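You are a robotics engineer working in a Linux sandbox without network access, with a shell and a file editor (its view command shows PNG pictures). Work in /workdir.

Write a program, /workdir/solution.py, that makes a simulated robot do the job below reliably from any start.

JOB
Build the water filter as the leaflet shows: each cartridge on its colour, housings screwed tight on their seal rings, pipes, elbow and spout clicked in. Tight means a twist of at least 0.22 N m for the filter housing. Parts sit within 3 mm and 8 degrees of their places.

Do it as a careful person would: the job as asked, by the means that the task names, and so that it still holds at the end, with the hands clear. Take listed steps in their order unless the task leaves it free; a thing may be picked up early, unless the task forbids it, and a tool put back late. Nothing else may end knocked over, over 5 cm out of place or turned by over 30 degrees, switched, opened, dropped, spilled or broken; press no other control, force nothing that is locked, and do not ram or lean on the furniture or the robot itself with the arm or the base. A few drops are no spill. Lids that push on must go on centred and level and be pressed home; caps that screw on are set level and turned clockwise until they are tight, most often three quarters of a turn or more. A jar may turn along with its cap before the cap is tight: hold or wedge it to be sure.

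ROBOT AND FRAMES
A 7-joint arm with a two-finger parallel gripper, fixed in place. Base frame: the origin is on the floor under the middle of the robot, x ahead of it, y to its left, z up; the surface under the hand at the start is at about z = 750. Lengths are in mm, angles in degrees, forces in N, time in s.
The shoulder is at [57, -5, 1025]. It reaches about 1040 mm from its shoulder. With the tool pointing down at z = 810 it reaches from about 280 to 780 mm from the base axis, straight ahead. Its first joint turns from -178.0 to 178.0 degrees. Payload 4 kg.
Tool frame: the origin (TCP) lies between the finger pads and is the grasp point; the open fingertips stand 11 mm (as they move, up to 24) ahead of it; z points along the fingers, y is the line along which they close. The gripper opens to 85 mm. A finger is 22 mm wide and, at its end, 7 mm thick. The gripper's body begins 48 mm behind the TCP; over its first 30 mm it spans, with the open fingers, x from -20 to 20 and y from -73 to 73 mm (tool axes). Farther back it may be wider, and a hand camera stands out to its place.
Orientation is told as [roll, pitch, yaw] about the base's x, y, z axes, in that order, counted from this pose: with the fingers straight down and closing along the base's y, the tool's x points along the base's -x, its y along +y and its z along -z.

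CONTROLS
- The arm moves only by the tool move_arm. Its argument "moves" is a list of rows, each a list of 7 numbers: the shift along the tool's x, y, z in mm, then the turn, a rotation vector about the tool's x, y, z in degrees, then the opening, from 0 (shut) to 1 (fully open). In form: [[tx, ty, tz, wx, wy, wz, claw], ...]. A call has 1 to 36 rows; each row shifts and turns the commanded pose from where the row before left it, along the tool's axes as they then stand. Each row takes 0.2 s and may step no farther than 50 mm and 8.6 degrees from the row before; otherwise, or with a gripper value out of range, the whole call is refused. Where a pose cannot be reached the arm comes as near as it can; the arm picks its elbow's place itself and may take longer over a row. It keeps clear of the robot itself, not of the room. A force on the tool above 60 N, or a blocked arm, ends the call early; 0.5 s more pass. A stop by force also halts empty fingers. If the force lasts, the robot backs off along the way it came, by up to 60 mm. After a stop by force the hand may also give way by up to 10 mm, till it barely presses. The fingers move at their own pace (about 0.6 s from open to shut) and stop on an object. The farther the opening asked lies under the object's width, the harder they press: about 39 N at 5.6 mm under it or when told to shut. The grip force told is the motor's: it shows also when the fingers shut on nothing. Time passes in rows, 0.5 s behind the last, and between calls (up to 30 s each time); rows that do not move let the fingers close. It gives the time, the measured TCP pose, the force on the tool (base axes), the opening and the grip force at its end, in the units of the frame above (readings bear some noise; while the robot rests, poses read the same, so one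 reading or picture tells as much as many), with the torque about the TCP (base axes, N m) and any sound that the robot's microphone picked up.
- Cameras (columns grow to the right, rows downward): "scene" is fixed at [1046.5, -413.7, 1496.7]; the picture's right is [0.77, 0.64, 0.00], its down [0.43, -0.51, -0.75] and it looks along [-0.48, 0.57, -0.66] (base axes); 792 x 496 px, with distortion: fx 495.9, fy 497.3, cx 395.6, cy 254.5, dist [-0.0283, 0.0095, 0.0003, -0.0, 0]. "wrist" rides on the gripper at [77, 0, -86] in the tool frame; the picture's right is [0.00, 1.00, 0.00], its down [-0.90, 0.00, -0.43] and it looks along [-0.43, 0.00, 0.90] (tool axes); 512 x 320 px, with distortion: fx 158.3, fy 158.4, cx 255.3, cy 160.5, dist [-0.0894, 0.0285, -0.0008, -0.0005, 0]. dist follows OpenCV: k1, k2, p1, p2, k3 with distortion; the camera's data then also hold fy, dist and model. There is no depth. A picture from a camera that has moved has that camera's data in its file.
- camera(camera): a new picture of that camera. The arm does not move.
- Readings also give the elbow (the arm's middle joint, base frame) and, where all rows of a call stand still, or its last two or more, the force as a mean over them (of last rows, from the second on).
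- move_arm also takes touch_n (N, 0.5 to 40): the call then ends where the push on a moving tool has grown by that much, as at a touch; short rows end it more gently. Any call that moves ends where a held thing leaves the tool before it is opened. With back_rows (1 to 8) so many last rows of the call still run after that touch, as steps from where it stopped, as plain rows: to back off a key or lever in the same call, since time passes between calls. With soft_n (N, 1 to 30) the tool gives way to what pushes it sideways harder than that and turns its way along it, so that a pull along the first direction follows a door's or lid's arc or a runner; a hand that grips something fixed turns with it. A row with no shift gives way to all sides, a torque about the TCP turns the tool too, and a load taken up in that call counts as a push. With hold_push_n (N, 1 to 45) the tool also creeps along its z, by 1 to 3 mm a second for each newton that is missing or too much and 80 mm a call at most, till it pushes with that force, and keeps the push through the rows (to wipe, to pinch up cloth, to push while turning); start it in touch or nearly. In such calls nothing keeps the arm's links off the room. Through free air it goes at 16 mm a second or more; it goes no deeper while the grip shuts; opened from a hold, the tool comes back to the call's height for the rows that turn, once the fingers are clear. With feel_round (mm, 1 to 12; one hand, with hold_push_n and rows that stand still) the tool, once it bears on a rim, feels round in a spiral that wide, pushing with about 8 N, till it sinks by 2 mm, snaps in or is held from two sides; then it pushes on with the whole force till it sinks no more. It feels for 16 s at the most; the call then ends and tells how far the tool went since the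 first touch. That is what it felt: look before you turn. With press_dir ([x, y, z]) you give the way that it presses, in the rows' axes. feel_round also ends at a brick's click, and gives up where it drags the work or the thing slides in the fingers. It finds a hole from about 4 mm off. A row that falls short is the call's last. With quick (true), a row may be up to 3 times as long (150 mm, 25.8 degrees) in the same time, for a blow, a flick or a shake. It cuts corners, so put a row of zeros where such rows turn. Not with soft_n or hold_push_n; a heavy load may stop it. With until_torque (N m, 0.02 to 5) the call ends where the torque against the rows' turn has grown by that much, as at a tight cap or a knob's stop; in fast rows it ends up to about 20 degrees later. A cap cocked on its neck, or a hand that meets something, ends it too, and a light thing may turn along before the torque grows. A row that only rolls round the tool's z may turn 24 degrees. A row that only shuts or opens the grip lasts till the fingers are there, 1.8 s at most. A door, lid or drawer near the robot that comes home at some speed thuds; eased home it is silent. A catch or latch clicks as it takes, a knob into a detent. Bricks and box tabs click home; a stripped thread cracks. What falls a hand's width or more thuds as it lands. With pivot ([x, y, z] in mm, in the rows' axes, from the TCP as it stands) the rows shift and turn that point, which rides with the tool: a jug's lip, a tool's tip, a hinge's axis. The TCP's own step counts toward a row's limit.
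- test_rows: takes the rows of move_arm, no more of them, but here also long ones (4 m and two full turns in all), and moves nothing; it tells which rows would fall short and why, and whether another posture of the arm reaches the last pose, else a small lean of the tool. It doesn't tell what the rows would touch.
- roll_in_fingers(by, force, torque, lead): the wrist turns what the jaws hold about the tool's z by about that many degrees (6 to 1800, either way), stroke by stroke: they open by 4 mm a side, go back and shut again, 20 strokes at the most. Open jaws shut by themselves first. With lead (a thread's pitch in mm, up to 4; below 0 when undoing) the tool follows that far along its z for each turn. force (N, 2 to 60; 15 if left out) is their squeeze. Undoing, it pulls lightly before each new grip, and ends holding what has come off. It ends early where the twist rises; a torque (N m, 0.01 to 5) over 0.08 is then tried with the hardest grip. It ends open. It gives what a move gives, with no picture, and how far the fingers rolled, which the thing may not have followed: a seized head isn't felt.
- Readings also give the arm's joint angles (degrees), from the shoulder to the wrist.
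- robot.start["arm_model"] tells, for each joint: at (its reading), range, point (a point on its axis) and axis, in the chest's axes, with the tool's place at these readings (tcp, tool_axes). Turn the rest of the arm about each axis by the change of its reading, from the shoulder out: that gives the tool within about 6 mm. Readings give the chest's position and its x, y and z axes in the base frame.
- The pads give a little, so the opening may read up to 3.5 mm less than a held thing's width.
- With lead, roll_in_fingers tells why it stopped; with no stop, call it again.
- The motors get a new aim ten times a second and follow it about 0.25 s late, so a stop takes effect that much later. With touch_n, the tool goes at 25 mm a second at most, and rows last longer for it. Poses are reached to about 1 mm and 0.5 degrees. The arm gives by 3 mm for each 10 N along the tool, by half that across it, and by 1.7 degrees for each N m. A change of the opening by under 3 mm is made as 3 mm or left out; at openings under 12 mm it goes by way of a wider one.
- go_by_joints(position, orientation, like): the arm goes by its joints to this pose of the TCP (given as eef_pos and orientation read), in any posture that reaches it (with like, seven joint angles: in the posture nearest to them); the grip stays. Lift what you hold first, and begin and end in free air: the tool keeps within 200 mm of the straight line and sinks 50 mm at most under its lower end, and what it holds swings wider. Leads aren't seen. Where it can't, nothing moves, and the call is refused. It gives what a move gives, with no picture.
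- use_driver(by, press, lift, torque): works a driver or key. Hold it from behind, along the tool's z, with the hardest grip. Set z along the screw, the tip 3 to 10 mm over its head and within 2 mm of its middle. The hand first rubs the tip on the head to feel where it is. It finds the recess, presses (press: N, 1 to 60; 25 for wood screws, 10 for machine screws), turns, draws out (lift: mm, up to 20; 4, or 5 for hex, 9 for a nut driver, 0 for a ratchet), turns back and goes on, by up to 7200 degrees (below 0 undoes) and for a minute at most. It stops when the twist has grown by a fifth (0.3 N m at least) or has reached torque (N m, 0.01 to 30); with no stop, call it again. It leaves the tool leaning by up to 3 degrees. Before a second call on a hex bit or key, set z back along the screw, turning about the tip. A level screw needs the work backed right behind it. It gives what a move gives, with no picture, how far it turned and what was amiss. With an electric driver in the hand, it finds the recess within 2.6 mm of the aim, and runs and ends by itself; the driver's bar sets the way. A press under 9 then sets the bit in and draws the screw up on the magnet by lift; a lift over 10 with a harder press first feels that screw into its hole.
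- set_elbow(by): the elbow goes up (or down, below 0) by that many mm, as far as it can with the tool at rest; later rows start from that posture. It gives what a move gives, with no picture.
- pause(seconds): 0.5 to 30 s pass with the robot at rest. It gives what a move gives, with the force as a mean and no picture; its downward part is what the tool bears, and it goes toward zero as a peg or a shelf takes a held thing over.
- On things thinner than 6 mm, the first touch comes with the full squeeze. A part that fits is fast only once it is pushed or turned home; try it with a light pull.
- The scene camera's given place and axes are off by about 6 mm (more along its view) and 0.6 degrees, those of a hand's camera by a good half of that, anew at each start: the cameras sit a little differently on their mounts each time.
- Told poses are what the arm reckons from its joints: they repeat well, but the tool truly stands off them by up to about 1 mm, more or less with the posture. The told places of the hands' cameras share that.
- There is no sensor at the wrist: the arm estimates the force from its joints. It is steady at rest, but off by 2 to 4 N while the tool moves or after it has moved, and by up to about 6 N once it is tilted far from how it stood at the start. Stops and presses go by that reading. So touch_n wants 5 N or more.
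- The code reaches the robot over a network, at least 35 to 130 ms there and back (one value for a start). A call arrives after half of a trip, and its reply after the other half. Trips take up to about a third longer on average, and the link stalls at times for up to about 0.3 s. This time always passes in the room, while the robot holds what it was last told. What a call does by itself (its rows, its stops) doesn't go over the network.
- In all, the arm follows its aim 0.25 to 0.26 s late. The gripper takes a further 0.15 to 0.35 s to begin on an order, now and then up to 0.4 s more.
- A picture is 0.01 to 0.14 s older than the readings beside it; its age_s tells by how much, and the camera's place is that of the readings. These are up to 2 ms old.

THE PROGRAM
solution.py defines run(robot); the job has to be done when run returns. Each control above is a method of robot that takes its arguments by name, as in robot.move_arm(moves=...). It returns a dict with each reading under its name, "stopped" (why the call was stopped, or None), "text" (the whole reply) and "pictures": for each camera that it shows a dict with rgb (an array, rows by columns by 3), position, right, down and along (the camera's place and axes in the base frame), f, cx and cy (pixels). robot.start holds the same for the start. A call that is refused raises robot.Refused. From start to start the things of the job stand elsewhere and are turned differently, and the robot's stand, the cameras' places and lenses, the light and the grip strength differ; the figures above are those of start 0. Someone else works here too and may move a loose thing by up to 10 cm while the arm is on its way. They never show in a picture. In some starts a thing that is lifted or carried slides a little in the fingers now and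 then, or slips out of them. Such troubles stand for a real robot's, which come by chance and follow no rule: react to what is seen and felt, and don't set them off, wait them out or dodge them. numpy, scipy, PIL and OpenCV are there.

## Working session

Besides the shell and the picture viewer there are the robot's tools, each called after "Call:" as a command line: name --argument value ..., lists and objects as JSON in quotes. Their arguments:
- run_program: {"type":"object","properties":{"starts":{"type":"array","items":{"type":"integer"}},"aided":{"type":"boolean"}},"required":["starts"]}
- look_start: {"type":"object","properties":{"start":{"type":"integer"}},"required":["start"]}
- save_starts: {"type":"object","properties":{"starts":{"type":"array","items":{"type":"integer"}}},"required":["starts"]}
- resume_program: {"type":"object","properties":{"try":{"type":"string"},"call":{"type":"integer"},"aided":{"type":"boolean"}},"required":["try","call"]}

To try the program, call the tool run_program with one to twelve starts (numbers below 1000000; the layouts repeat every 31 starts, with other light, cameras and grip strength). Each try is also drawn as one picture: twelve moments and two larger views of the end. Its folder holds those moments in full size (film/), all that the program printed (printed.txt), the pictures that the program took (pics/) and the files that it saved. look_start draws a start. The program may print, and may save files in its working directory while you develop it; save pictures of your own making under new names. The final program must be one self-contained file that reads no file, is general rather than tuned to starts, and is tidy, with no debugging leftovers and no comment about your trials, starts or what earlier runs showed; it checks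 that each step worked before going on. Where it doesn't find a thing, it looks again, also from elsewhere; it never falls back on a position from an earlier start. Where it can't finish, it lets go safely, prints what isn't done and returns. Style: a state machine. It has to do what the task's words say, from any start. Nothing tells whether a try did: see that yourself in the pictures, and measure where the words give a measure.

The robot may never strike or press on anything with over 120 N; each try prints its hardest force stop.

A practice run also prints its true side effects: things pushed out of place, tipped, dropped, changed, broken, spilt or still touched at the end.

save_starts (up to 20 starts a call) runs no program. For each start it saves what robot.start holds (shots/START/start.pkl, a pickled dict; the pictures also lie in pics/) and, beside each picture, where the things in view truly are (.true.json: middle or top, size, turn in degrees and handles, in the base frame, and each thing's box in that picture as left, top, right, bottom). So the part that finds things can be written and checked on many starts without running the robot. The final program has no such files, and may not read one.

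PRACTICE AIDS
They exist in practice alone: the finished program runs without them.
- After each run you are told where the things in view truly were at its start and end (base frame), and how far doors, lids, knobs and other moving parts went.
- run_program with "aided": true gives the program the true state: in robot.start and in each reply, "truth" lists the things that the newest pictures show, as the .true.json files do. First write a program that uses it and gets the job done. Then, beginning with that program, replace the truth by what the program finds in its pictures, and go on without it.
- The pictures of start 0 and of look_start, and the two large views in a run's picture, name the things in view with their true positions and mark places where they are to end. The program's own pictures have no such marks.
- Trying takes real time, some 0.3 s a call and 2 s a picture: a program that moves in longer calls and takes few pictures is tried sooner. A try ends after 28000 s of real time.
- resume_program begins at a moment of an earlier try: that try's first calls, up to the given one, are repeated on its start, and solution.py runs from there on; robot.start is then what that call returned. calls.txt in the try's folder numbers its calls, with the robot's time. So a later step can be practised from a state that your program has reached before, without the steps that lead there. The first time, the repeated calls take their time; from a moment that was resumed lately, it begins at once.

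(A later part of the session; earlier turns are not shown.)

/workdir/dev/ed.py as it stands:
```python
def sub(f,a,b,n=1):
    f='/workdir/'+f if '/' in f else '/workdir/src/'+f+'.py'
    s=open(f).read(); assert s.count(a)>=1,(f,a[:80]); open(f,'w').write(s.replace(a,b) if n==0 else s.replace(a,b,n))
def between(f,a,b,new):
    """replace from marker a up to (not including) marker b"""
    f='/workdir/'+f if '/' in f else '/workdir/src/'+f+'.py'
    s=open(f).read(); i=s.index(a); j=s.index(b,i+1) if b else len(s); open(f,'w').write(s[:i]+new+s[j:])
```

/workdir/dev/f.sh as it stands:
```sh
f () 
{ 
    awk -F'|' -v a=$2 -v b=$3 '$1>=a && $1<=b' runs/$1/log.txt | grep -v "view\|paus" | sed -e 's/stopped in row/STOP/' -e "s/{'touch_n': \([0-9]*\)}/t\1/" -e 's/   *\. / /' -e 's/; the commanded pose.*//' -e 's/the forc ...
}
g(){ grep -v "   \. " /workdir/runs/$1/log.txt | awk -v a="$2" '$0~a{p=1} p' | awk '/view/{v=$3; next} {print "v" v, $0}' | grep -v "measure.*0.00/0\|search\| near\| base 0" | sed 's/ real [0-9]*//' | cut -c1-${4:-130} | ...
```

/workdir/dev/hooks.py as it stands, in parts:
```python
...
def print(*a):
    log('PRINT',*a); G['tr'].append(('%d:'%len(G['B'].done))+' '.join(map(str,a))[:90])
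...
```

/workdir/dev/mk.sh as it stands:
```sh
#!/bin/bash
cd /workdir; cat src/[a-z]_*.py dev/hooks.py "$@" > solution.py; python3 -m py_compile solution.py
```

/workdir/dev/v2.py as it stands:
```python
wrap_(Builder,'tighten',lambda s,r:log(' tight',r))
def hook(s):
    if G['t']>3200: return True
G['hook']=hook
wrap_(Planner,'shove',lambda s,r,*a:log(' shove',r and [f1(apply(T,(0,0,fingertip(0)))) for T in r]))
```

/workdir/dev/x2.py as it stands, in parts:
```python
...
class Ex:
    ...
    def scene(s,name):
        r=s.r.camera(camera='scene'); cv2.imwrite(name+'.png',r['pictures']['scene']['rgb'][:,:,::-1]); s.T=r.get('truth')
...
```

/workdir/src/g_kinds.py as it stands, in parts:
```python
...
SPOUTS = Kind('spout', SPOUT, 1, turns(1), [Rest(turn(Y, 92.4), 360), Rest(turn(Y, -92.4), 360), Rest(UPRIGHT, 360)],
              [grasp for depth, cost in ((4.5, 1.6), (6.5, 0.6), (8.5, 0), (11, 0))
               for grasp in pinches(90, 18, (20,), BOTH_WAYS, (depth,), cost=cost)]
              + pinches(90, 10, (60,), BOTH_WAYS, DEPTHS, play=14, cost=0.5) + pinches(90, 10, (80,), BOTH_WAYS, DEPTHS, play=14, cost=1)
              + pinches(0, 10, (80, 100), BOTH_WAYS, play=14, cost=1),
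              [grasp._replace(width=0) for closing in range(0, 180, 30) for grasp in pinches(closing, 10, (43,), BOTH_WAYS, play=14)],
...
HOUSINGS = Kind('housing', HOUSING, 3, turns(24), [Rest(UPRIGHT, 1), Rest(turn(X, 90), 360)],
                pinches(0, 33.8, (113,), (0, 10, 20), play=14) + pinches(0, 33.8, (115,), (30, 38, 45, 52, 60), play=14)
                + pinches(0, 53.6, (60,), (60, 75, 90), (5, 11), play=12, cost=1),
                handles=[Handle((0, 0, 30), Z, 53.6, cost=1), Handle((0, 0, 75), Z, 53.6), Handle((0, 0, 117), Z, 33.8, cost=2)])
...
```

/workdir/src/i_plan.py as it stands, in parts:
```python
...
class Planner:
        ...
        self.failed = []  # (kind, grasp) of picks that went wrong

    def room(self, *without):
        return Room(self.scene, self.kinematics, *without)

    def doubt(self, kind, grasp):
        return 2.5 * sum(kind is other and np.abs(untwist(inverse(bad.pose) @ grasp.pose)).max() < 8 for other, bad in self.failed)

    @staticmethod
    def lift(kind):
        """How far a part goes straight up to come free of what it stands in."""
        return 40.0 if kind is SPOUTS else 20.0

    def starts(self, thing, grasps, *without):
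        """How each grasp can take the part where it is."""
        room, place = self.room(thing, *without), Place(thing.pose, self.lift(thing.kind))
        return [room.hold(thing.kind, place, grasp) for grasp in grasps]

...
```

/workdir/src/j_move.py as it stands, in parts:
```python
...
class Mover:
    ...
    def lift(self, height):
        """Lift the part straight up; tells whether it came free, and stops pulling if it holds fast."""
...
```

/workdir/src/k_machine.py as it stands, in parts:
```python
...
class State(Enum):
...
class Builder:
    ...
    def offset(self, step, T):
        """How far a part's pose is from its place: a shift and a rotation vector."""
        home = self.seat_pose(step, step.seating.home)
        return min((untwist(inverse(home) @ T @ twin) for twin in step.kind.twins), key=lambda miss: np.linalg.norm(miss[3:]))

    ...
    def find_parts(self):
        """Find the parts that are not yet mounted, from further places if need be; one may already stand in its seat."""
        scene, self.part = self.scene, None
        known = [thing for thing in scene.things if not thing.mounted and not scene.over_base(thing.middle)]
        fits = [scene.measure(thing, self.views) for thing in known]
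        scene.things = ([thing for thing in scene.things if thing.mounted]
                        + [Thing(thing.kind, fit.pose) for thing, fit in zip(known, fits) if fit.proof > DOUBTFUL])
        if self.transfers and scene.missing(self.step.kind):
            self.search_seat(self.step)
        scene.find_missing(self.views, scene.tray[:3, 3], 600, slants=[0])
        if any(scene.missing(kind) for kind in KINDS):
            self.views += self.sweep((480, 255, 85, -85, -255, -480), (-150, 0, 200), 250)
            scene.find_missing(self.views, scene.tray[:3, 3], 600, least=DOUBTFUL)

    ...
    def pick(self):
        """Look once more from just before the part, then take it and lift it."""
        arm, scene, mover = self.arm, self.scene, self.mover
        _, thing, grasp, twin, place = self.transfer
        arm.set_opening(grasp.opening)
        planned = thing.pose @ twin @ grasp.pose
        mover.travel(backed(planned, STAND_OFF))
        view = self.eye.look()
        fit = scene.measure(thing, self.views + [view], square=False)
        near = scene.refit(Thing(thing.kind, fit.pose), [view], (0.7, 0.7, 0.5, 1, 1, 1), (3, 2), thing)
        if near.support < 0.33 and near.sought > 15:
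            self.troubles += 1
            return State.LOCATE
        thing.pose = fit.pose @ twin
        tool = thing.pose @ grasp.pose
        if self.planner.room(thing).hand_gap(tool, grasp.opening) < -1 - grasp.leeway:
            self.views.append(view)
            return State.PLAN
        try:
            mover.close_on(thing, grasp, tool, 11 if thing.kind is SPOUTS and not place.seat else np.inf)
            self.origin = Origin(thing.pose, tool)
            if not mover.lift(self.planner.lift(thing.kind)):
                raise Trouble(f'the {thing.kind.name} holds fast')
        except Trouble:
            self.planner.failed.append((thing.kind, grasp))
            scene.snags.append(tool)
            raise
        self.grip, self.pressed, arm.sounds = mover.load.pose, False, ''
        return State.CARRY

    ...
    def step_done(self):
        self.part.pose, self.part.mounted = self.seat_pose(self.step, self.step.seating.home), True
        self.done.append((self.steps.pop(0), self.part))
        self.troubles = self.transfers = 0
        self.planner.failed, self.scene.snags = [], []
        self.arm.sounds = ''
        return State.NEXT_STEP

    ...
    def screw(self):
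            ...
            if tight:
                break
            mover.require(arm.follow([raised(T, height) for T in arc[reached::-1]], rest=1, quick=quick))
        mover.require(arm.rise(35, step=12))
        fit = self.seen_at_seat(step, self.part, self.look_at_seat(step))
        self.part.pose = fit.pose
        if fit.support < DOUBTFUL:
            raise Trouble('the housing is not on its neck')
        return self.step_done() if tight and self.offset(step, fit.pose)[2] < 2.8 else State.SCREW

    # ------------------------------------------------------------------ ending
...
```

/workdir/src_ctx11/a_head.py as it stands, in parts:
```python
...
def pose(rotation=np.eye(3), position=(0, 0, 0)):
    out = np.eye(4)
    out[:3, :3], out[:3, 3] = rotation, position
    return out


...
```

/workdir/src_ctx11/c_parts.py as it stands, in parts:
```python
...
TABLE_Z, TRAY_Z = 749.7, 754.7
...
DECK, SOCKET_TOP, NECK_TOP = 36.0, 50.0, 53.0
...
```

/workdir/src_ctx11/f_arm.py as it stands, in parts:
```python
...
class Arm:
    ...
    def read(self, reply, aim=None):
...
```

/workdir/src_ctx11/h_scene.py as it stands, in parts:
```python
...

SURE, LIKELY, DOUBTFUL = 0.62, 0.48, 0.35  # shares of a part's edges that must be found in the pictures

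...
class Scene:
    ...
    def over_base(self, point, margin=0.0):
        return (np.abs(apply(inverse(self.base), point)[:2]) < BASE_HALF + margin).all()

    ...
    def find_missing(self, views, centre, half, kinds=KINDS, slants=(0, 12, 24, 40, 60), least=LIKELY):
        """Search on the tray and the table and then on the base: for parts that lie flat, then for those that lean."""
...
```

```bash
cd /workdir && . dev/f.sh; for x in "024_start159 198" "024_start168 198" "026_start204 161" "026_start206 159"; do set -- $x; grep " plan elbow" runs/$1/log.txt | head -3; f $1 $(($2-8)) $2 120; echo; done
```

```text
151|223  plan elbow park cost 12.5 w36 gc1.4 lean 0>0 r 447>589
185|284  plan elbow seat yaw 29 cost 7.7 w36 gc1.4 lean 59>30 r 592>587
272|431  plan elbow seat yaw -165 cost 9.4 w36 gc0.9 lean 29>59 r 489>569
190  measure elbow 0.91/241 moved [0.6 0.2 -0.1] at [187.2 555.5 757.6] up [0.0, 1.0, -0.0]
190  near 0.93/101 [0.6 0.2 -0.4]
191 move 2 t15 p [217.2 556.2 781.6] F [-1.1 -1.5 0.6] Mz -0.20 w 47.2   
192 move 3 t9 p [205.4 555.7 774.2] F [-2.1 -0.8 0.6] Mz -0.16 w 47.2   
193 move 1  p [205.4 555.7 774.2] F [-2.2 -1.0 0.8] Mz -0.17 w 36.8   
194 move 2  p [205.4 555.7 774.2] F [-2.2 -0.9 0.7] Mz -0.19 w 36.8   
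195 move 5 t11 p [205.9 555.9 794.7] F [-1.7 -1.6 0.0] Mz -0.15 w 36.8   
195 CARRY 2 elbow real 353
197  inhand 0.96/81    [-0.6 0.4 0.8 -0.7 -0.8 -0.8]
198 move 6  p [205.5 556.4 925.9] F [-2.4 -0.8 1.3] Mz -0.22 w 0.0 STOP 6: the held thing left the tool
198 PRINT CARRY: the elbow slipped out of the fingers
198 RECOVER 2 elbow real 355

184|265  plan elbow seat yaw 90 cost 8.9 w36 gc0.9 lean 45>59 r 696>564
240|346  plan elbow seat yaw 74 cost 6.5 w36 gc0.9 lean 30>45 r 548>569
245|360  plan elbow seat yaw 90 cost 8.0 w36 gc1.4 lean 29>59 r 548>565
190 move 2 t15 p [281.4 628.3 790.8] F [-3.5 0.7 -0.1] Mz -0.41 w 47.2   
191 move 4 t9 p [279.3 636.6 780.5] F [-3.5 -1.1 2.5] Mz -0.22 w 47.6   
192 move 1  p [278.5 636.9 781.3] F [-3.2 -0.2 2.2] Mz -0.48 w 37.2   
193 move 2  p [278.5 636.9 781.3] F [-3.7 1.0 2.0] Mz -0.48 w 37.2   
194 move 5 t11 p [278.8 637.2 800.3] F [-3.3 1.6 -1.1] Mz -0.43 w 37.2   
194 CARRY 2 elbow real 335
196  inhand 0.80/97 loose 0.93   [-0.7 1.1 -0.0 -0.5 0.4 1.0]
197 move 6  p [278.6 636.9 927.7] F [-3.6 2.3 -0.3] Mz -0.37 w 37.2   
198 move 24  p [294.7 475.2 942.0] F [-2.4 0.5 2.2] Mz -0.14 w 26.0 STOP 16: the held thing left the tool
198 PRINT CARRY: the elbow slipped out of the fingers
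198 RECOVER 2 elbow real 343

147|231  plan elbow park cost 9.9 w36 gc1.4 lean 4>0 r 646>657
260|385  plan elbow park cost 12.1 w37 gc1.9 lean 30>24 r 830>660
296|446  plan elbow seat yaw 0 cost 5.1 w36 gc1.4 lean 59>29 r 662>498
153 move 3 t15 p [287.4 580.7 794.6] F [-0.1 -0.8 0.1] Mz -0.02 w 47.2   
154 move 4 t9 p [286.5 580.7 780.1] F [-1.8 -0.6 -0.3] Mz 0.02 w 47.2   
155 move 1  p [287.1 580.7 780.3] F [-1.5 -0.2 -0.7] Mz 0.09 w 37.4   
156 move 2  p [287.1 580.7 780.3] F [-1.8 -0.1 -0.9] Mz 0.09 w 37.4   
157 move 5 t11 p [286.6 580.5 800.4] F [-1.8 1.4 -0.6] Mz -0.08 w 37.4   
157 CARRY 2 elbow real 357
159  inhand 0.86/67    [-1.4 -0.4 -0.8 -1.5 2.2 0.7]
160 move 5  p [286.8 580.6 925.3] F [-0.2 0.4 -0.9] Mz -0.05 w 37.4   
161 move 18  p [103.2 649.1 923.5] F [-0.2 1.1 -0.4] Mz 0.02 w 0.0 STOP 17: the held thing left the tool
161 PRINT CARRY: the elbow slipped out of the fingers
161 RECOVER 2 elbow real 363

148|224  plan elbow park cost 14.7 w15 gc1.9 lean 15>15 r 711>633
199|294  plan elbow park cost 14.3 w36 gc1.9 lean 15>15 r 728>641
234|350  plan elbow seat yaw -29 cost 7.7 w36 gc1.4 lean 59>30 r 641>587
151 move 11  p [302.8 638.5 925.1] F [1.0 0.3 -0.9] Mz 0.05 w 26.0   
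152 move 7 t15 p [303.0 638.1 834.6] F [1.1 0.3 0.6] Mz 0.12 w 26.0   
154  measure elbow 0.84/237 moved [0.2 0.2 0.8] at [300.6 659.1 764.9] up [0.03, 0.85, -0.53]
154  near 0.91/96 [0.2 -0.0 0.0]
155 move 2 t15 p [296.7 646.0 805.2] F [0.2 0.4 -0.8] Mz 0.16 w 26.0   
156 move 4 t9 p [294.4 648.2 791.7] F [0.3 -0.1 0.7] Mz 0.02 w 26.0   
157 move 1  p [294.8 650.2 798.2] F [0.2 -0.3 2.4] Mz -0.03 w 0.0   
158 move 2  p [295.0 650.5 798.1] F [0.2 0.7 6.7] Mz -0.02 w 0.0   
159 move 1  p [295.0 650.5 798.4] F [-0.1 -0.3 -0.1] Mz 0.03 w 26.0   
159 PRINT PICK: the fingers closed to 0 mm, not on the elbow
159 RECOVER 2 elbow real 336
```

```bash
cd /workdir && cp -r src src_ctx12 && python3 - <<'E'
exec(open('/workdir/dev/ed.py').read())
sub('h_scene',"SURE, LIKELY, DOUBTFUL = 0.62, 0.48, 0.35 ","SURE, LIKELY, DOUBTFUL, FAINT = 0.62, 0.48, 0.35, 0.25 ")
sub('k_machine',"scene.find_missing(self.views, scene.tray[:3, 3], 600, least=DOUBTFUL)","scene.find_missing(self.views, scene.tray[:3, 3], 600, least=DOUBTFUL if self.troubles < 3 else FAINT)")
between('i_plan',"    @staticmethod\n    def lift(kind):","    def starts(",'''    def lift(self, thing):
        """How far a part goes straight up to come free of what it stands in or over."""
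        if thing.kind is HOUSINGS and self.scene.over_base(thing.middle) and thing.pose[2, 2] > 0.9:
            return max(TRAY_Z + DECK + 105 - thing.pose[2, 3], 20.0)
        return 40.0 if thing.kind is SPOUTS else 20.0

''')
sub('i_plan',"self.lift(thing.kind)","self.lift(thing)")
sub('k_machine',"self.planner.lift(thing.kind)","self.planner.lift(thing)")
sub('k_machine',"""        return self.step_done() if tight and self.offset(step, fit.pose)[2] < 2.8 else State.SCREW
""","""        if self.offset(step, fit.pose)[2] > 2.8:
            return State.SCREW
        self.slack_rounds += not tight
        return self.step_done() if tight else State.SCREW if self.slack_rounds % 2 else State.LOCATE
""")
E
grep -n "self.lift\|planner.lift" src/*.py; grep -c "tight False" runs/02[2346]*/log.txt | grep -v ":0"
```

```text
src/i_plan.py:164:        room, place = self.room(thing, *without), Place(thing.pose, self.lift(thing))
src/k_machine.py:260:            if not mover.lift(self.planner.lift(thing)):
runs/022_start129/log.txt:1
runs/023_start127/log.txt:1
runs/023_start145/log.txt:1
runs/024_start162/log.txt:3
runs/024_start165/log.txt:1
runs/024_start166/log.txt:1
runs/026_start204/log.txt:1
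runs/026_start213/log.txt:1
runs/026_start215/log.txt:1
```

```bash
cd /workdir && python3 - <<'E'
exec(open('/workdir/dev/ed.py').read())
sub('k_machine',"""        if self.offset(step, fit.pose)[2] > 2.8:
            return State.SCREW
        self.slack_rounds += not tight
        return self.step_done() if tight else State.SCREW if self.slack_rounds % 2 else State.LOCATE
""","""        height = self.offset(step, fit.pose)[2]
        if tight and height < 2.8:
            return self.step_done()
        return State.SCREW if tight or height > 1 else State.LOCATE  # one that spins at the bottom has missed its thread
""")
E
for d in runs/02[2346]*; do n=$(grep -c "SCREW [0-9]" $d/log.txt); [ $n != 3 ] && echo $d $n; done; grep -h -A12 "SCREW [0-9]" runs/024_start162/log.txt >/dev/null; grep -v "   \. \|view\| base" runs/024_start162/log.txt | grep -A6 "SCREW" | cut -c1-90 | head -30; grep -h -B1 "NEXT_STEP 1[012] " runs/02[2346]*/log.txt | grep atseat | awk '{print $6}' | sort -n | awk '{a[NR]=$1} END{print a[1],a[int(NR/2)],a[NR],NR}'
```

```text
runs/022_start148 4
runs/026_start187 0
570|796 SCREW 9 housing real 839
600|866  tight True
607|873  atseat 0.86/185 [0.2 0.0 1.0 0.3 0.2 -0.0]
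607|873 NEXT_STEP 10 housing real 937
607|873 LOCATE 10 housing real 937
614|881  measure housing 0.97/171 moved [0.0 -0.1 0.1] at [715.8 150.5 818.3] up [-0.0, 0.
614|881 PLAN 10 housing real 942
--
653|926 SCREW 10 housing real 985
682|999  tight True
689|1006  atseat 0.81/166 [0.1 0.2 0.7 0.6 0.1 0.0]
689|1006 NEXT_STEP 11 housing real 1078
689|1006 LOCATE 11 housing real 1078
696|1013  measure housing 0.97/128 moved [-0.4 0.0 0.0] at [786.1 234.0 818.3] up [-0.0, 0
696|1013 PLAN 11 housing real 1084
--
735|1062 SCREW 11 housing real 1141
765|1126  tight False
787|1167  tight False
805|1191  tight False
814|1202  tight True
821|1212  atseat 0.88/153 [-0.1 -0.0 1.3 0.3 0.1 0.0]
821|1212 NEXT_STEP 12 spout real 1351
0.3 0.8 1.7 94
```

```bash
cd /workdir && python3 - <<'E'
exec(open('/workdir/dev/ed.py').read())
between('k_machine',"        height = self.offset(step, fit.pose)[2]\n        if tight and","    # ------------------------------------------------------------------ ending","""        if self.offset(step, fit.pose)[2] > 2.8:
            return State.SCREW
        return self.step_done() if tight else State.LOCATE  # one that spins at the bottom has missed its thread

""")
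E
(python3 dev/t2.py 5 > /tmp/a.txt 2>&1 &  python3 dev/t2.py 24 > /tmp/b.txt 2>&1; wait); tail -4 /tmp/a.txt /tmp/b.txt | cut -c1-200; dev/mk.sh dev/v2.py dev/vf.py; python3 -c "
import random
print([(s,s%31) for s in range(217,229)])"
```

```text
[(217, 0), (218, 1), (219, 2), (220, 3), (221, 4), (222, 5), (223, 6), (224, 7), (225, 8), (226, 9), (227, 10), (228, 11)]
tail: option used in invalid context -- 4
```

```bash
cd /workdir && tail -n 3 /tmp/a.txt | cut -c1-200; tail -n 3 /tmp/b.txt | cut -c1-200
```

```text
L5 pip-park(9.0 w56 0>0) pip(4.0 w56 59>30) elb-park(9.6 w37 15>10) elb(4.4 w36 59>30) spo(10.4 w10 18>14 t10)  t44
L24 elb-park(13.8 w15 19>19) elb(7.9 w36 44>44) t0:sw-89(w15 l0) spo-park(20.4 w11 48>48) spo(7.7 w18 47>44) t5:sw75(w10 l0)  t43
```

Call:
run_program --starts '[218,220,227,233,238,243,230,221,224,244,245,235]'

```text
start 218: the program ran to its end; ended at 1747 s after 1056 calls; force stops 0; side effects: none; picture: runs/031_start218/film.png
truly, at the start (base frame, mm): filter base middle [658.0, 359.0, 781.0], turned 133.0 degrees; seal ring middle [423.0, 366.0, 766.0], turned -47.0 degrees; sediment cartridge middle [443.0, 665.0, 805.0], turned 174.0 degrees; seal ring middle [488.0, 297.0, 766.0], turned -47.0 degrees; carbon cartridge middle [360.0, 470.0, 805.0], turned 25.0 degrees; seal ring middle [553.0, 228.0, 766.0], turned -47.0 degrees; mineral cartridge middle [239.0, 522.0, 805.0], turned 74.0 degrees; filter housing middle [902.0, 332.0, 813.0], turned -168.0 degrees; filter housing middle [781.0, 154.0, 818.0], turned -27.0 degrees; filter housing middle [667.0, 122.0, 818.0], turned 179.0 degrees; link pipe middle [502.0, 521.0, 773.0], turned -40.0 degrees; link pipe middle [330.0, 663.0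, 771.0], turned 3.0 degrees; inlet elbow middle [350.0, 400.0, 763.0], turned 125.0 degrees; filter spout middle [855.0, 238.0, 763.0], turned 5.0 degrees; filter kit tray middle [552.0, 357.0, 770.0], turned -47.0 degrees
truly, at the end (base frame, mm): filter base middle [657.0, 357.0, 781.0], turned 132.0 degrees; seal ring middle [641.0, 342.0, 793.0], turned -54.0 degrees; sediment cartridge middle [698.0, 279.0, 841.0], turned 144.0 degrees; seal ring middle [584.0, 404.0, 793.0], turned -70.0 degrees; carbon cartridge middle [640.0, 341.0, 841.0], turned -3.0 degrees; seal ring middle [697.0, 279.0, 793.0], turned -31.0 degrees; mineral cartridge middle [584.0, 405.0, 841.0], turned 50.0 degrees; filter housing middle [583.0, 405.0, 859.0], turned -167.0 degrees; filter housing middle [641.0, 342.0, 859.0], turned -23.0 degrees; filter housing middle [698.0, 279.0, 859.0], turned -165.0 degrees; link pipe middle [717.0, 354.0, 811.0], turned -48.0 degrees; link pipe middle [659.0, 416.0, 811.0], turned -48.0 degrees; inlet elbow middle [784.0, 280.0, 811.0], turned 131.0 degrees; filter spout middle [615.0, 497.0, 865.0], turned 131.0 degrees; filter kit tray middle [552.0, 357.0, 770.0], turned -47.0 degrees; filter leaflet middle [772.0, 608.0, 883.0], turned -38.0 degrees
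done 13 t=1747 real=2164 12:PICK: the fingers closed to 0 mm, not on the spout | 13:The water filter is built.

start 220: the program ran to its end; ended at 1426 s after 956 calls; force stops 0; side effects: none; picture: runs/031_start220/film.png
truly, at the start (base frame, mm): filter base middle [643.0, 210.0, 781.0], turned -44.0 degrees; seal ring middle [472.0, 170.0, 766.0], turned -44.0 degrees; sediment cartridge middle [434.0, 416.0, 805.0], turned -81.0 degrees; seal ring middle [540.0, 104.0, 766.0], turned -44.0 degrees; carbon cartridge middle [432.0, 303.0, 805.0], turned -31.0 degrees; seal ring middle [608.0, 38.0, 766.0], turned -44.0 degrees; mineral cartridge middle [341.0, 324.0, 805.0], turned 66.0 degrees; filter housing middle [810.0, 84.0, 818.0], turned -102.0 degrees; filter housing middle [834.0, -45.0, 818.0], turned -44.0 degrees; filter housing middle [755.0, -75.0, 818.0], turned 115.0 degrees; link pipe middle [588.0, 534.0, 768.0], turned -174.0 degrees; link pipe middle [443.0, 559.0, 764.0], turned 133.0 degrees; inlet elbow middle [396.0, 164.0, 765.0], turned 119.0 degrees; filter spout middle [856.0, 13.0, 763.0], turned -13.0 degrees
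truly, at the end (base frame, mm): filter base middle [642.0, 210.0, 781.0], turned -44.0 degrees; seal ring middle [657.0, 225.0, 793.0], turned -84.0 degrees; sediment cartridge middle [597.0, 284.0, 841.0], turned -102.0 degrees; seal ring middle [596.0, 285.0, 793.0], turned -50.0 degrees; carbon cartridge middle [657.0, 225.0, 841.0], turned -52.0 degrees; seal ring middle [719.0, 166.0, 793.0], turned -74.0 degrees; mineral cartridge middle [718.0, 166.0, 841.0], turned 34.0 degrees; filter housing middle [718.0, 166.0, 859.0], turned -95.0 degrees; filter housing middle [658.0, 225.0, 859.0], turned -33.0 degrees; filter housing middle [597.0, 285.0, 859.0], turned 146.0 degrees; link pipe middle [582.0, 209.0, 811.0], turned 136.0 degrees; link pipe middle [643.0, 150.0, 811.0], turned -44.0 degrees; inlet elbow middle [511.0, 279.0, 812.0], turned -45.0 degrees; filter spout middle [691.0, 71.0, 865.0], turned -42.0 degrees; filter kit tray middle [601.0, 167.0, 770.0], turned -44.0 degrees; filter leaflet middle [865.0, 315.0, 883.0], turned -46.0 degrees
done 13 t=1426 real=1850 13:The water filter is built.

start 227: the program ran to its end; ended at 1326 s after 882 calls; force stops 0; side effects: none; picture: runs/031_start227/film.png
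truly, at the start (base frame, mm): filter base middle [568.0, 228.0, 781.0], turned -45.0 degrees; seal ring middle [396.0, 191.0, 766.0], turned -45.0 degrees; sediment cartridge middle [346.0, 286.0, 805.0], turned 59.0 degrees; seal ring middle [463.0, 124.0, 766.0], turned -45.0 degrees; carbon cartridge middle [251.0, 390.0, 805.0], turned -156.0 degrees; seal ring middle [530.0, 57.0, 766.0], turned -45.0 degrees; mineral cartridge middle [187.0, 334.0, 805.0], turned -92.0 degrees; filter housing middle [742.0, 117.0, 818.0], turned -143.0 degrees; filter housing middle [732.0, -18.0, 818.0], turned 57.0 degrees; filter housing middle [576.0, -16.0, 818.0], turned 62.0 degrees; link pipe middle [399.0, 433.0, 773.0], turned -82.0 degrees; link pipe middle [385.0, 525.0, 773.0], turned -51.0 degrees; inlet elbow middle [303.0, 238.0, 763.0], turned 74.0 degrees; filter spout middle [849.0, 104.0, 765.0], turned -152.0 degrees; filter kit tray middle [525.0, 186.0, 770.0], turned -45.0 degrees; filter leaflet middle [701.0, 426.0, 883.0], turned -47.0 degrees
truly, at the end (base frame, mm): filter base middle [567.0, 229.0, 781.0], turned -45.0 degrees; seal ring middle [523.0, 304.0, 793.0], turned -63.0 degrees; sediment cartridge middle [522.0, 305.0, 841.0], turned 48.0 degrees; seal ring middle [582.0, 245.0, 793.0], turned -85.0 degrees; carbon cartridge middle [583.0, 245.0, 841.0], turned 168.0 degrees; seal ring middle [643.0, 183.0, 793.0], turned -66.0 degrees; mineral cartridge middle [643.0, 185.0, 841.0], turned -134.0 degrees; filter housing middle [643.0, 184.0, 859.0], turned -149.0 degrees; filter housing middle [523.0, 304.0, 859.0], turned 80.0 degrees; filter housing middle [583.0, 244.0, 859.0], turned 94.0 degrees; link pipe middle [567.0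, 169.0, 812.0], turned -45.0 degrees; link pipe middle [507.0, 229.0, 811.0], turned -45.0 degrees; inlet elbow middle [437.0, 300.0, 811.0], turned -45.0 degrees; filter spout middle [614.0, 90.0, 865.0], turned -45.0 degrees; filter kit tray middle [525.0, 186.0, 770.0], turned -45.0 degrees; filter leaflet middle [701.0, 426.0, 883.0], turned -47.0 degrees
done 13 t=1326 real=1684 13:The water filter is built.

start 233: the program ran to its end; ended at 1500 s after 992 calls; force stops 0; side effects: none; picture: runs/031_start233/film.png
truly, at the start (base frame, mm): filter base middle [639.0, 299.0, 781.0], turned -45.0 degrees; seal ring middle [467.0, 262.0, 766.0], turned -45.0 degrees; sediment cartridge middle [445.0, 344.0, 805.0], turned 47.0 degrees; seal ring middle [534.0, 194.0, 766.0], turned -45.0 degrees; carbon cartridge middle [406.0, 485.0, 805.0], turned 131.0 degrees; seal ring middle [601.0, 127.0, 766.0], turned -45.0 degrees; mineral cartridge middle [359.0, 323.0, 805.0], turned 130.0 degrees; filter housing middle [796.0, 132.0, 818.0], turned 165.0 degrees; filter housing middle [735.0, -54.0, 818.0], turned 30.0 degrees; filter housing middle [709.0, 66.0, 818.0], turned -112.0 degrees; link pipe middle [571.0, 588.0, 768.0], turned 3.0 degrees; link pipe middle [264.0, 350.0, 771.0], turned 41.0 degrees; inlet elbow middle [364.0, 569.0, 765.0], turned 93.0 degrees; filter spout middle [899.0, 76.0, 763.0], turned -102.0 degrees; filter kit tray middle [596.0, 257.0, 770.0], turned -45.0 degrees
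truly, at the end (base frame, mm): filter base middle [637.0, 299.0, 781.0], turned -45.0 degrees; seal ring middle [712.0, 254.0, 793.0], turned -118.0 degrees; sediment cartridge middle [592.0, 375.0, 841.0], turned 40.0 degrees; seal ring middle [653.0, 314.0, 793.0], turned -61.0 degrees; carbon cartridge middle [652.0, 316.0, 841.0], turned 108.0 degrees; seal ring middle [592.0, 376.0, 793.0], turned -61.0 degrees; mineral cartridge middle [712.0, 255.0, 841.0], turned 94.0 degrees; filter housing middle [713.0, 255.0, 859.0], turned 171.0 degrees; filter housing middle [592.0, 375.0, 859.0], turned 58.0 degrees; filter housing middle [652.0, 315.0, 859.0], turned -100.0 degrees; link pipe middle [637.0, 240.0, 811.0], turned -45.0 degrees; link pipe middle [577.0, 300.0, 812.0], turned -45.0 degrees; inlet elbow middle [507.0, 371.0, 812.0], turned -46.0 degrees; filter spout middle [683.0, 160.0, 865.0], turned -45.0 degrees; filter kit tray middle [596.0, 257.0, 770.0], turned -45.0 degrees; filter leaflet middle [820.0, 450.0, 883.0], turned -45.0 degrees
done 13 t=1500 real=1862 13:The water filter is built.

start 238: the program ran to its end; ended at 1610 s after 1049 calls; force stops 0; side effects: none; picture: runs/031_start238/film.png
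truly, at the start (base frame, mm): filter base middle [568.0, 370.0, 781.0], turned -45.0 degrees; seal ring middle [396.0, 332.0, 766.0], turned -45.0 degrees; sediment cartridge middle [376.0, 468.0, 805.0], turned 124.0 degrees; seal ring middle [463.0, 265.0, 766.0], turned -45.0 degrees; carbon cartridge middle [415.0, 613.0, 805.0], turned -36.0 degrees; seal ring middle [530.0, 198.0, 766.0], turned -45.0 degrees; mineral cartridge middle [267.0, 498.0, 805.0], turned 53.0 degrees; filter housing middle [764.0, 260.0, 818.0], turned 69.0 degrees; filter housing middle [752.0, 95.0, 818.0], turned -101.0 degrees; filter housing middle [633.0, 132.0, 818.0], turned 9.0 degrees; link pipe middle [398.0, 535.0, 774.0], turned -65.0 degrees; link pipe middle [329.0, 341.0, 773.0], turned -144.0 degrees; inlet elbow middle [298.0, 382.0, 763.0], turned -39.0 degrees; filter spout middle [863.0, 117.0, 762.0], turned 84.0 degrees
truly, at the end (base frame, mm): filter base middle [567.0, 370.0, 781.0], turned -45.0 degrees; seal ring middle [521.0, 446.0, 793.0], turned -23.0 degrees; sediment cartridge middle [521.0, 446.0, 841.0], turned 112.0 degrees; seal ring middle [582.0, 386.0, 793.0], turned -58.0 degrees; carbon cartridge middle [583.0, 386.0, 841.0], turned -55.0 degrees; seal ring middle [642.0, 326.0, 793.0], turned -52.0 degrees; mineral cartridge middle [642.0, 327.0, 841.0], turned 17.0 degrees; filter housing middle [642.0, 326.0, 859.0], turned 72.0 degrees; filter housing middle [582.0, 386.0, 859.0], turned -81.0 degrees; filter housing middle [522.0, 446.0, 859.0], turned 28.0 degrees; link pipe middle [507.0, 371.0, 811.0], turned -45.0 degrees; link pipe middle [567.0, 311.0, 812.0], turned 135.0 degrees; inlet elbow middle [436.0, 442.0, 812.0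], turned -45.0 degrees; filter spout middle [613.0, 231.0, 865.0], turned -45.0 degrees; filter kit tray middle [525.0, 328.0, 770.0], turned -45.0 degrees; filter leaflet middle [714.0, 580.0, 883.0], turned -39.0 degrees
done 13 t=1610 real=2152 2:CARRY: the elbow slipped out of the fingers | 13:The water filter is built.

start 243: the program ran to its end; ended at 1519 s after 1006 calls; force stops 0; side effects: none; picture: runs/031_start243/film.png
truly, at the start (base frame, mm): filter base middle [462.0, 334.0, 781.0], turned -45.0 degrees; seal ring middle [290.0, 297.0, 766.0], turned -45.0 degrees; sediment cartridge middle [193.0, 445.0, 805.0], turned 27.0 degrees; seal ring middle [357.0, 230.0, 766.0], turned -45.0 degrees; carbon cartridge middle [256.0, 465.0, 805.0], turned 140.0 degrees; seal ring middle [424.0, 163.0, 766.0], turned -45.0 degrees; mineral cartridge middle [211.0, 530.0, 805.0], turned 63.0 degrees; filter housing middle [660.0, 169.0, 818.0], turned 43.0 degrees; filter housing middle [581.0, 25.0, 818.0], turned -129.0 degrees; filter housing middle [535.0, 117.0, 818.0], turned -77.0 degrees; link pipe middle [320.0, 520.0, 773.0], turned 162.0 degrees; link pipe middle [115.0, 515.0, 765.0], turned 116.0 degrees; inlet elbow middle [132.0, 406.0, 763.0], turned -165.0 degrees; filter spout middle [754.0, 89.0, 769.0], turned 125.0 degrees; filter kit tray middle [419.0, 292.0, 770.0], turned -45.0 degrees
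truly, at the end (base frame, mm): filter base middle [463.0, 335.0, 781.0], turned -45.0 degrees; seal ring middle [538.0, 290.0, 793.0], turned -55.0 degrees; sediment cartridge middle [419.0, 411.0, 841.0], turned -8.0 degrees; seal ring middle [478.0, 350.0, 793.0], turned -68.0 degrees; carbon cartridge middle [478.0, 350.0, 841.0], turned 126.0 degrees; seal ring middle [418.0, 411.0, 793.0], turned -36.0 degrees; mineral cartridge middle [539.0, 290.0, 841.0], turned 38.0 degrees; filter housing middle [418.0, 411.0, 859.0], turned 59.0 degrees; filter housing middle [478.0, 351.0, 859.0], turned -98.0 degrees; filter housing middle [538.0, 290.0, 859.0], turned -61.0 degrees; link pipe middle [403.0, 335.0, 811.0], turned 135.0 degrees; link pipe middle [463.0, 275.0, 812.0], turned -45.0 degrees; inlet elbow middle [333.0, 407.0, 811.0], turned -47.0 degrees; filter spout middle [511.0, 197.0, 865.0], turned -44.0 degrees; filter kit tray middle [419.0, 292.0, 770.0], turned -45.0 degrees; filter leaflet middle [666.0, 500.0, 883.0], turned -42.0 degrees
done 13 t=1519 real=1874 13:The water filter is built.

start 230: the program ran to its end; ended at 1542 s after 987 calls; force stops 0; side effects: none; picture: runs/031_start230/film.png
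truly, at the start (base frame, mm): filter base middle [497.0, 370.0, 781.0], turned -45.0 degrees; seal ring middle [325.0, 332.0, 766.0], turned -45.0 degrees; sediment cartridge middle [217.0, 404.0, 805.0], turned -168.0 degrees; seal ring middle [392.0, 265.0, 766.0], turned -45.0 degrees; carbon cartridge middle [274.0, 571.0, 805.0], turned -39.0 degrees; seal ring middle [460.0, 198.0, 766.0], turned -45.0 degrees; mineral cartridge middle [172.0, 476.0, 805.0], turned -45.0 degrees; filter housing middle [672.0, 187.0, 818.0], turned 115.0 degrees; filter housing middle [593.0, 17.0, 818.0], turned -51.0 degrees; filter housing middle [559.0, 146.0, 818.0], turned 62.0 degrees; link pipe middle [412.0, 654.0, 768.0], turned -5.0 degrees; link pipe middle [286.0, 472.0, 773.0], turned -62.0 degrees; inlet elbow middle [272.0, 655.0, 767.0], turned 21.0 degrees; filter spout middle [538.0, 45.0, 761.0], turned -11.0 degrees; filter kit tray middle [455.0, 327.0, 770.0], turned -45.0 degrees; filter leaflet middle [713.0, 499.0, 883.0], turned -39.0 degrees
truly, at the end (base frame, mm): filter base middle [498.0, 370.0, 781.0], turned -45.0 degrees; seal ring middle [513.0, 385.0, 793.0], turned -66.0 degrees; sediment cartridge middle [454.0, 445.0, 841.0], turned 167.0 degrees; seal ring middle [573.0, 325.0, 793.0], turned -59.0 degrees; carbon cartridge middle [513.0, 385.0, 841.0], turned -67.0 degrees; seal ring middle [454.0, 446.0, 793.0], turned -21.0 degrees; mineral cartridge middle [574.0, 326.0, 841.0], turned -93.0 degrees; filter housing middle [513.0, 386.0, 859.0], turned 131.0 degrees; filter housing middle [574.0, 325.0, 859.0], turned -24.0 degrees; filter housing middle [453.0, 446.0, 859.0], turned 84.0 degrees; link pipe middle [498.0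, 310.0, 812.0], turned -45.0 degrees; link pipe middle [438.0, 370.0, 811.0], turned -45.0 degrees; inlet elbow middle [368.0, 441.0, 811.0], turned -46.0 degrees; filter spout middle [545.0, 230.0, 864.0], turned -44.0 degrees; filter kit tray middle [455.0, 327.0, 770.0], turned -45.0 degrees; filter leaflet middle [713.0, 499.0, 883.0], turned -39.0 degrees
done 13 t=1541 real=1935 2:CARRY: the elbow slipped out of the fingers | 13:The water filter is built.

start 221: the program ran to its end; ended at 1375 s after 881 calls; force stops 0; side effects: none; picture: runs/031_start221/film.png
truly, at the start (base frame, mm): filter base middle [603.0, 264.0, 781.0], turned -45.0 degrees; seal ring middle [431.0, 226.0, 766.0], turned -45.0 degrees; sediment cartridge middle [387.0, 348.0, 805.0], turned -169.0 degrees; seal ring middle [499.0, 159.0, 766.0], turned -45.0 degrees; carbon cartridge middle [371.0, 477.0, 805.0], turned 10.0 degrees; seal ring middle [566.0, 92.0, 766.0], turned -45.0 degrees; mineral cartridge middle [276.0, 400.0, 805.0], turned -54.0 degrees; filter housing middle [796.0, 148.0, 818.0], turned -160.0 degrees; filter housing middle [814.0, 16.0, 818.0], turned -24.0 degrees; filter housing middle [696.0, -60.0, 818.0], turned 33.0 degrees; link pipe middle [502.0, 516.0, 771.0], turned 12.0 degrees; link pipe middle [269.0, 267.0, 768.0], turned 130.0 degrees; inlet elbow middle [318.0, 298.0, 763.0], turned 167.0 degrees; filter spout middle [595.0, -13.0, 766.0], turned -52.0 degrees; filter kit tray middle [561.0, 221.0, 770.0], turned -45.0 degrees; filter leaflet middle [808.0, 391.0, 883.0], turned -49.0 degrees
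truly, at the end (base frame, mm): filter base middle [603.0, 264.0, 781.0], turned -45.0 degrees; seal ring middle [679.0, 219.0, 793.0], turned -79.0 degrees; sediment cartridge middle [559.0, 340.0, 841.0], turned 173.0 degrees; seal ring middle [619.0, 279.0, 793.0], turned -55.0 degrees; carbon cartridge middle [619.0, 280.0, 841.0], turned -10.0 degrees; seal ring middle [559.0, 340.0, 793.0], turned -64.0 degrees; mineral cartridge middle [680.0, 219.0, 841.0], turned -96.0 degrees; filter housing middle [619.0, 279.0, 859.0], turned -145.0 degrees; filter housing middle [679.0, 219.0, 859.0], turned -9.0 degrees; filter housing middle [559.0, 340.0, 859.0], turned 66.0 degrees; link pipe middle [603.0, 204.0, 812.0], turned -45.0 degrees; link pipe middle [543.0, 264.0, 811.0], turned 135.0 degrees; inlet elbow middle [473.0, 335.0, 811.0], turned -46.0 degrees; filter spout middle [650.0, 125.0, 865.0], turned -46.0 degrees; filter kit tray middle [561.0, 221.0, 770.0], turned -45.0 degrees; filter leaflet middle [808.0, 391.0, 883.0], turned -49.0 degrees
done 13 t=1374 real=1756 13:The water filter is built.

start 224: the program ran to its end; ended at 1245 s after 859 calls; force stops 0; side effects: none; picture: runs/031_start224/film.png
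truly, at the start (base frame, mm): filter base middle [568.0, 370.0, 781.0], turned -45.0 degrees; seal ring middle [396.0, 332.0, 766.0], turned -45.0 degrees; sediment cartridge middle [348.0, 453.0, 805.0], turned -81.0 degrees; seal ring middle [463.0, 265.0, 766.0], turned -45.0 degrees; carbon cartridge middle [288.0, 525.0, 805.0], turned -126.0 degrees; seal ring middle [530.0, 198.0, 766.0], turned -45.0 degrees; mineral cartridge middle [200.0, 466.0, 805.0], turned 147.0 degrees; filter housing middle [788.0, 233.0, 818.0], turned -157.0 degrees; filter housing middle [717.0, 150.0, 818.0], turned 154.0 degrees; filter housing middle [599.0, 131.0, 818.0], turned -68.0 degrees; link pipe middle [477.0, 570.0, 773.0], turned 131.0 degrees; link pipe middle [388.0, 234.0, 771.0], turned -9.0 degrees; inlet elbow middle [260.0, 561.0, 767.0], turned -68.0 degrees; filter spout middle [682.0, 31.0, 767.0], turned -135.0 degrees
truly, at the end (base frame, mm): filter base middle [566.0, 371.0, 781.0], turned -45.0 degrees; seal ring middle [582.0, 386.0, 793.0], turned -56.0 degrees; sediment cartridge middle [521.0, 447.0, 841.0], turned -86.0 degrees; seal ring middle [522.0, 446.0, 793.0], turned -66.0 degrees; carbon cartridge middle [581.0, 386.0, 841.0], turned -164.0 degrees; seal ring middle [642.0, 326.0, 793.0], turned -54.0 degrees; mineral cartridge middle [642.0, 327.0, 841.0], turned 100.0 degrees; filter housing middle [642.0, 326.0, 859.0], turned -150.0 degrees; filter housing middle [582.0, 386.0, 859.0], turned 164.0 degrees; filter housing middle [522.0, 446.0, 859.0], turned -44.0 degrees; link pipe middle [567.0, 311.0, 812.0], turned 135.0 degrees; link pipe middle [507.0, 371.0, 811.0], turned -45.0 degrees; inlet elbow middle [436.0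, 442.0, 811.0], turned -46.0 degrees; filter spout middle [614.0, 232.0, 865.0], turned -45.0 degrees; filter kit tray middle [525.0, 328.0, 770.0], turned -45.0 degrees; filter leaflet middle [667.0, 604.0, 883.0], turned -45.0 degrees
done 13 t=1244 real=1620 13:The water filter is built.

start 244: the program ran to its end; ended at 1370 s after 934 calls; force stops 0; side effects: none; picture: runs/031_start244/film.png
truly, at the start (base frame, mm): filter base middle [493.0, 362.0, 781.0], turned -45.0 degrees; seal ring middle [321.0, 325.0, 766.0], turned -45.0 degrees; sediment cartridge middle [285.0, 558.0, 805.0], turned 143.0 degrees; seal ring middle [388.0, 258.0, 766.0], turned -45.0 degrees; carbon cartridge middle [329.0, 469.0, 805.0], turned -127.0 degrees; seal ring middle [456.0, 191.0, 766.0], turned -45.0 degrees; mineral cartridge middle [249.0, 479.0, 805.0], turned 91.0 degrees; filter housing middle [644.0, 220.0, 818.0], turned 17.0 degrees; filter housing middle [582.0, 68.0, 818.0], turned 115.0 degrees; filter housing middle [526.0, 140.0, 818.0], turned -128.0 degrees; link pipe middle [401.0, 534.0, 773.0], turned 59.0 degrees; link pipe middle [252.0, 614.0, 773.0], turned -120.0 degrees; inlet elbow middle [169.0, 406.0, 763.0], turned 123.0 degrees; filter spout middle [711.0, 183.0, 763.0], turned -89.0 degrees; filter kit tray middle [451.0, 320.0, 770.0], turned -45.0 degrees
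truly, at the end (base frame, mm): filter base middle [494.0, 362.0, 781.0], turned -45.0 degrees; seal ring middle [510.0, 378.0, 793.0], turned -54.0 degrees; sediment cartridge middle [450.0, 437.0, 841.0], turned 115.0 degrees; seal ring middle [450.0, 437.0, 793.0], turned -37.0 degrees; carbon cartridge middle [511.0, 377.0, 841.0], turned -171.0 degrees; seal ring middle [569.0, 318.0, 793.0], turned -60.0 degrees; mineral cartridge middle [571.0, 317.0, 841.0], turned 61.0 degrees; filter housing middle [570.0, 317.0, 859.0], turned -9.0 degrees; filter housing middle [510.0, 378.0, 859.0], turned 146.0 degrees; filter housing middle [450.0, 438.0, 859.0], turned -108.0 degrees; link pipe middle [495.0, 302.0, 811.0], turned 135.0 degrees; link pipe middle [435.0, 363.0, 811.0], turned 135.0 degrees; inlet elbow middle [364.0, 434.0, 812.0], turned -47.0 degrees; filter spout middle [542.0, 223.0, 865.0], turned -45.0 degrees; filter kit tray middle [451.0, 320.0, 770.0], turned -45.0 degrees; filter leaflet middle [708.0, 488.0, 883.0], turned -38.0 degrees
done 13 t=1369 real=1801 2:SET_DOWN: a move ended early: out of reach | 11:CARRY: the housing slipped out of the fingers | 13:The water filter is built.

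start 245: the program ran to its end; ended at 1379 s after 941 calls; force stops 0; side effects: none; picture: runs/031_start245/film.png
truly, at the start (base frame, mm): filter base middle [568.0, 370.0, 781.0], turned -45.0 degrees; seal ring middle [396.0, 332.0, 766.0], turned -45.0 degrees; sediment cartridge middle [334.0, 380.0, 805.0], turned 146.0 degrees; seal ring middle [463.0, 265.0, 766.0], turned -45.0 degrees; carbon cartridge middle [342.0, 548.0, 805.0], turned 105.0 degrees; seal ring middle [530.0, 198.0, 766.0], turned -45.0 degrees; mineral cartridge middle [206.0, 486.0, 805.0], turned 125.0 degrees; filter housing middle [731.0, 204.0, 818.0], turned -48.0 degrees; filter housing middle [745.0, 76.0, 818.0], turned 163.0 degrees; filter housing middle [586.0, 97.0, 818.0], turned 98.0 degrees; link pipe middle [473.0, 618.0, 771.0], turned -128.0 degrees; link pipe middle [381.0, 696.0, 771.0], turned -118.0 degrees; inlet elbow middle [303.0, 615.0, 768.0], turned 138.0 degrees; filter spout middle [890.0, 209.0, 758.0], turned 125.0 degrees
truly, at the end (base frame, mm): filter base middle [567.0, 370.0, 781.0], turned -45.0 degrees; seal ring middle [643.0, 325.0, 793.0], turned -79.0 degrees; sediment cartridge middle [522.0, 446.0, 841.0], turned 138.0 degrees; seal ring middle [582.0, 385.0, 793.0], turned -70.0 degrees; carbon cartridge middle [582.0, 387.0, 841.0], turned 66.0 degrees; seal ring middle [522.0, 446.0, 793.0], turned -33.0 degrees; mineral cartridge middle [642.0, 327.0, 841.0], turned 85.0 degrees; filter housing middle [582.0, 386.0, 859.0], turned -36.0 degrees; filter housing middle [642.0, 326.0, 859.0], turned -174.0 degrees; filter housing middle [522.0, 446.0, 859.0], turned 130.0 degrees; link pipe middle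 [507.0, 371.0, 811.0], turned 135.0 degrees; link pipe middle [567.0, 311.0, 811.0], turned 135.0 degrees; inlet elbow middle [437.0, 442.0, 812.0], turned -46.0 degrees; filter spout middle [614.0, 231.0, 865.0], turned -44.0 degrees; filter kit tray middle [525.0, 328.0, 770.0], turned -45.0 degrees; filter leaflet middle [743.0, 566.0, 883.0], turned -42.0 degrees
done 13 t=1378 real=1746 13:The water filter is built.

start 235: the program ran to its end; ended at 1179 s after 807 calls; force stops 0; side effects: none; picture: runs/031_start235/film.png
truly, at the start (base frame, mm): filter base middle [472.0, 311.0, 781.0], turned -46.0 degrees; seal ring middle [299.0, 277.0, 766.0], turned -46.0 degrees; sediment cartridge middle [196.0, 383.0, 805.0], turned -92.0 degrees; seal ring middle [365.0, 209.0, 766.0], turned -46.0 degrees; carbon cartridge middle [218.0, 461.0, 805.0], turned -20.0 degrees; seal ring middle [431.0, 140.0, 766.0], turned -46.0 degrees; mineral cartridge middle [105.0, 438.0, 805.0], turned 0.0 degrees; filter housing middle [671.0, 188.0, 818.0], turned 44.0 degrees; filter housing middle [605.0, 25.0, 818.0], turned 43.0 degrees; filter housing middle [498.0, 29.0, 818.0], turned 27.0 degrees; link pipe middle [385.0, 504.0, 773.0], turned 81.0 degrees; link pipe middle [298.0, 449.0, 775.0], turned -141.0 degrees; inlet elbow middle [278.0, 572.0, 763.0], turned 138.0 degrees; filter spout middle [744.0, 100.0, 766.0], turned -44.0 degrees; filter kit tray middle [428.0, 270.0, 770.0], turned -46.0 degrees
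truly, at the end (base frame, mm): filter base middle [470.0, 312.0, 781.0], turned -46.0 degrees; seal ring middle [545.0, 264.0, 793.0], turned -69.0 degrees; sediment cartridge middle [427.0, 389.0, 841.0], turned -117.0 degrees; seal ring middle [486.0, 326.0, 793.0], turned -69.0 degrees; carbon cartridge middle [485.0, 327.0, 841.0], turned -42.0 degrees; seal ring middle [427.0, 389.0, 793.0], turned -30.0 degrees; mineral cartridge middle [545.0, 266.0, 841.0], turned -36.0 degrees; filter housing middle [427.0, 388.0, 859.0], turned 58.0 degrees; filter housing middle [545.0, 266.0, 859.0], turned 61.0 degrees; filter housing middle [486.0, 327.0, 859.0], turned 65.0 degrees; link pipe middle [469.0, 252.0, 811.0], turned 134.0 degrees; link pipe middle [410.0, 314.0, 811.0], turned 134.0 degrees; inlet elbow middle [342.0, 386.0, 811.0], turned -49.0 degrees; filter spout middle [513.0, 171.0, 865.0], turned -45.0 degrees; filter kit tray middle [428.0, 270.0, 770.0], turned -46.0 degrees; filter leaflet middle [660.0, 503.0, 883.0], turned -57.0 degrees
done 13 t=1178 real=1591 13:The water filter is built.
```

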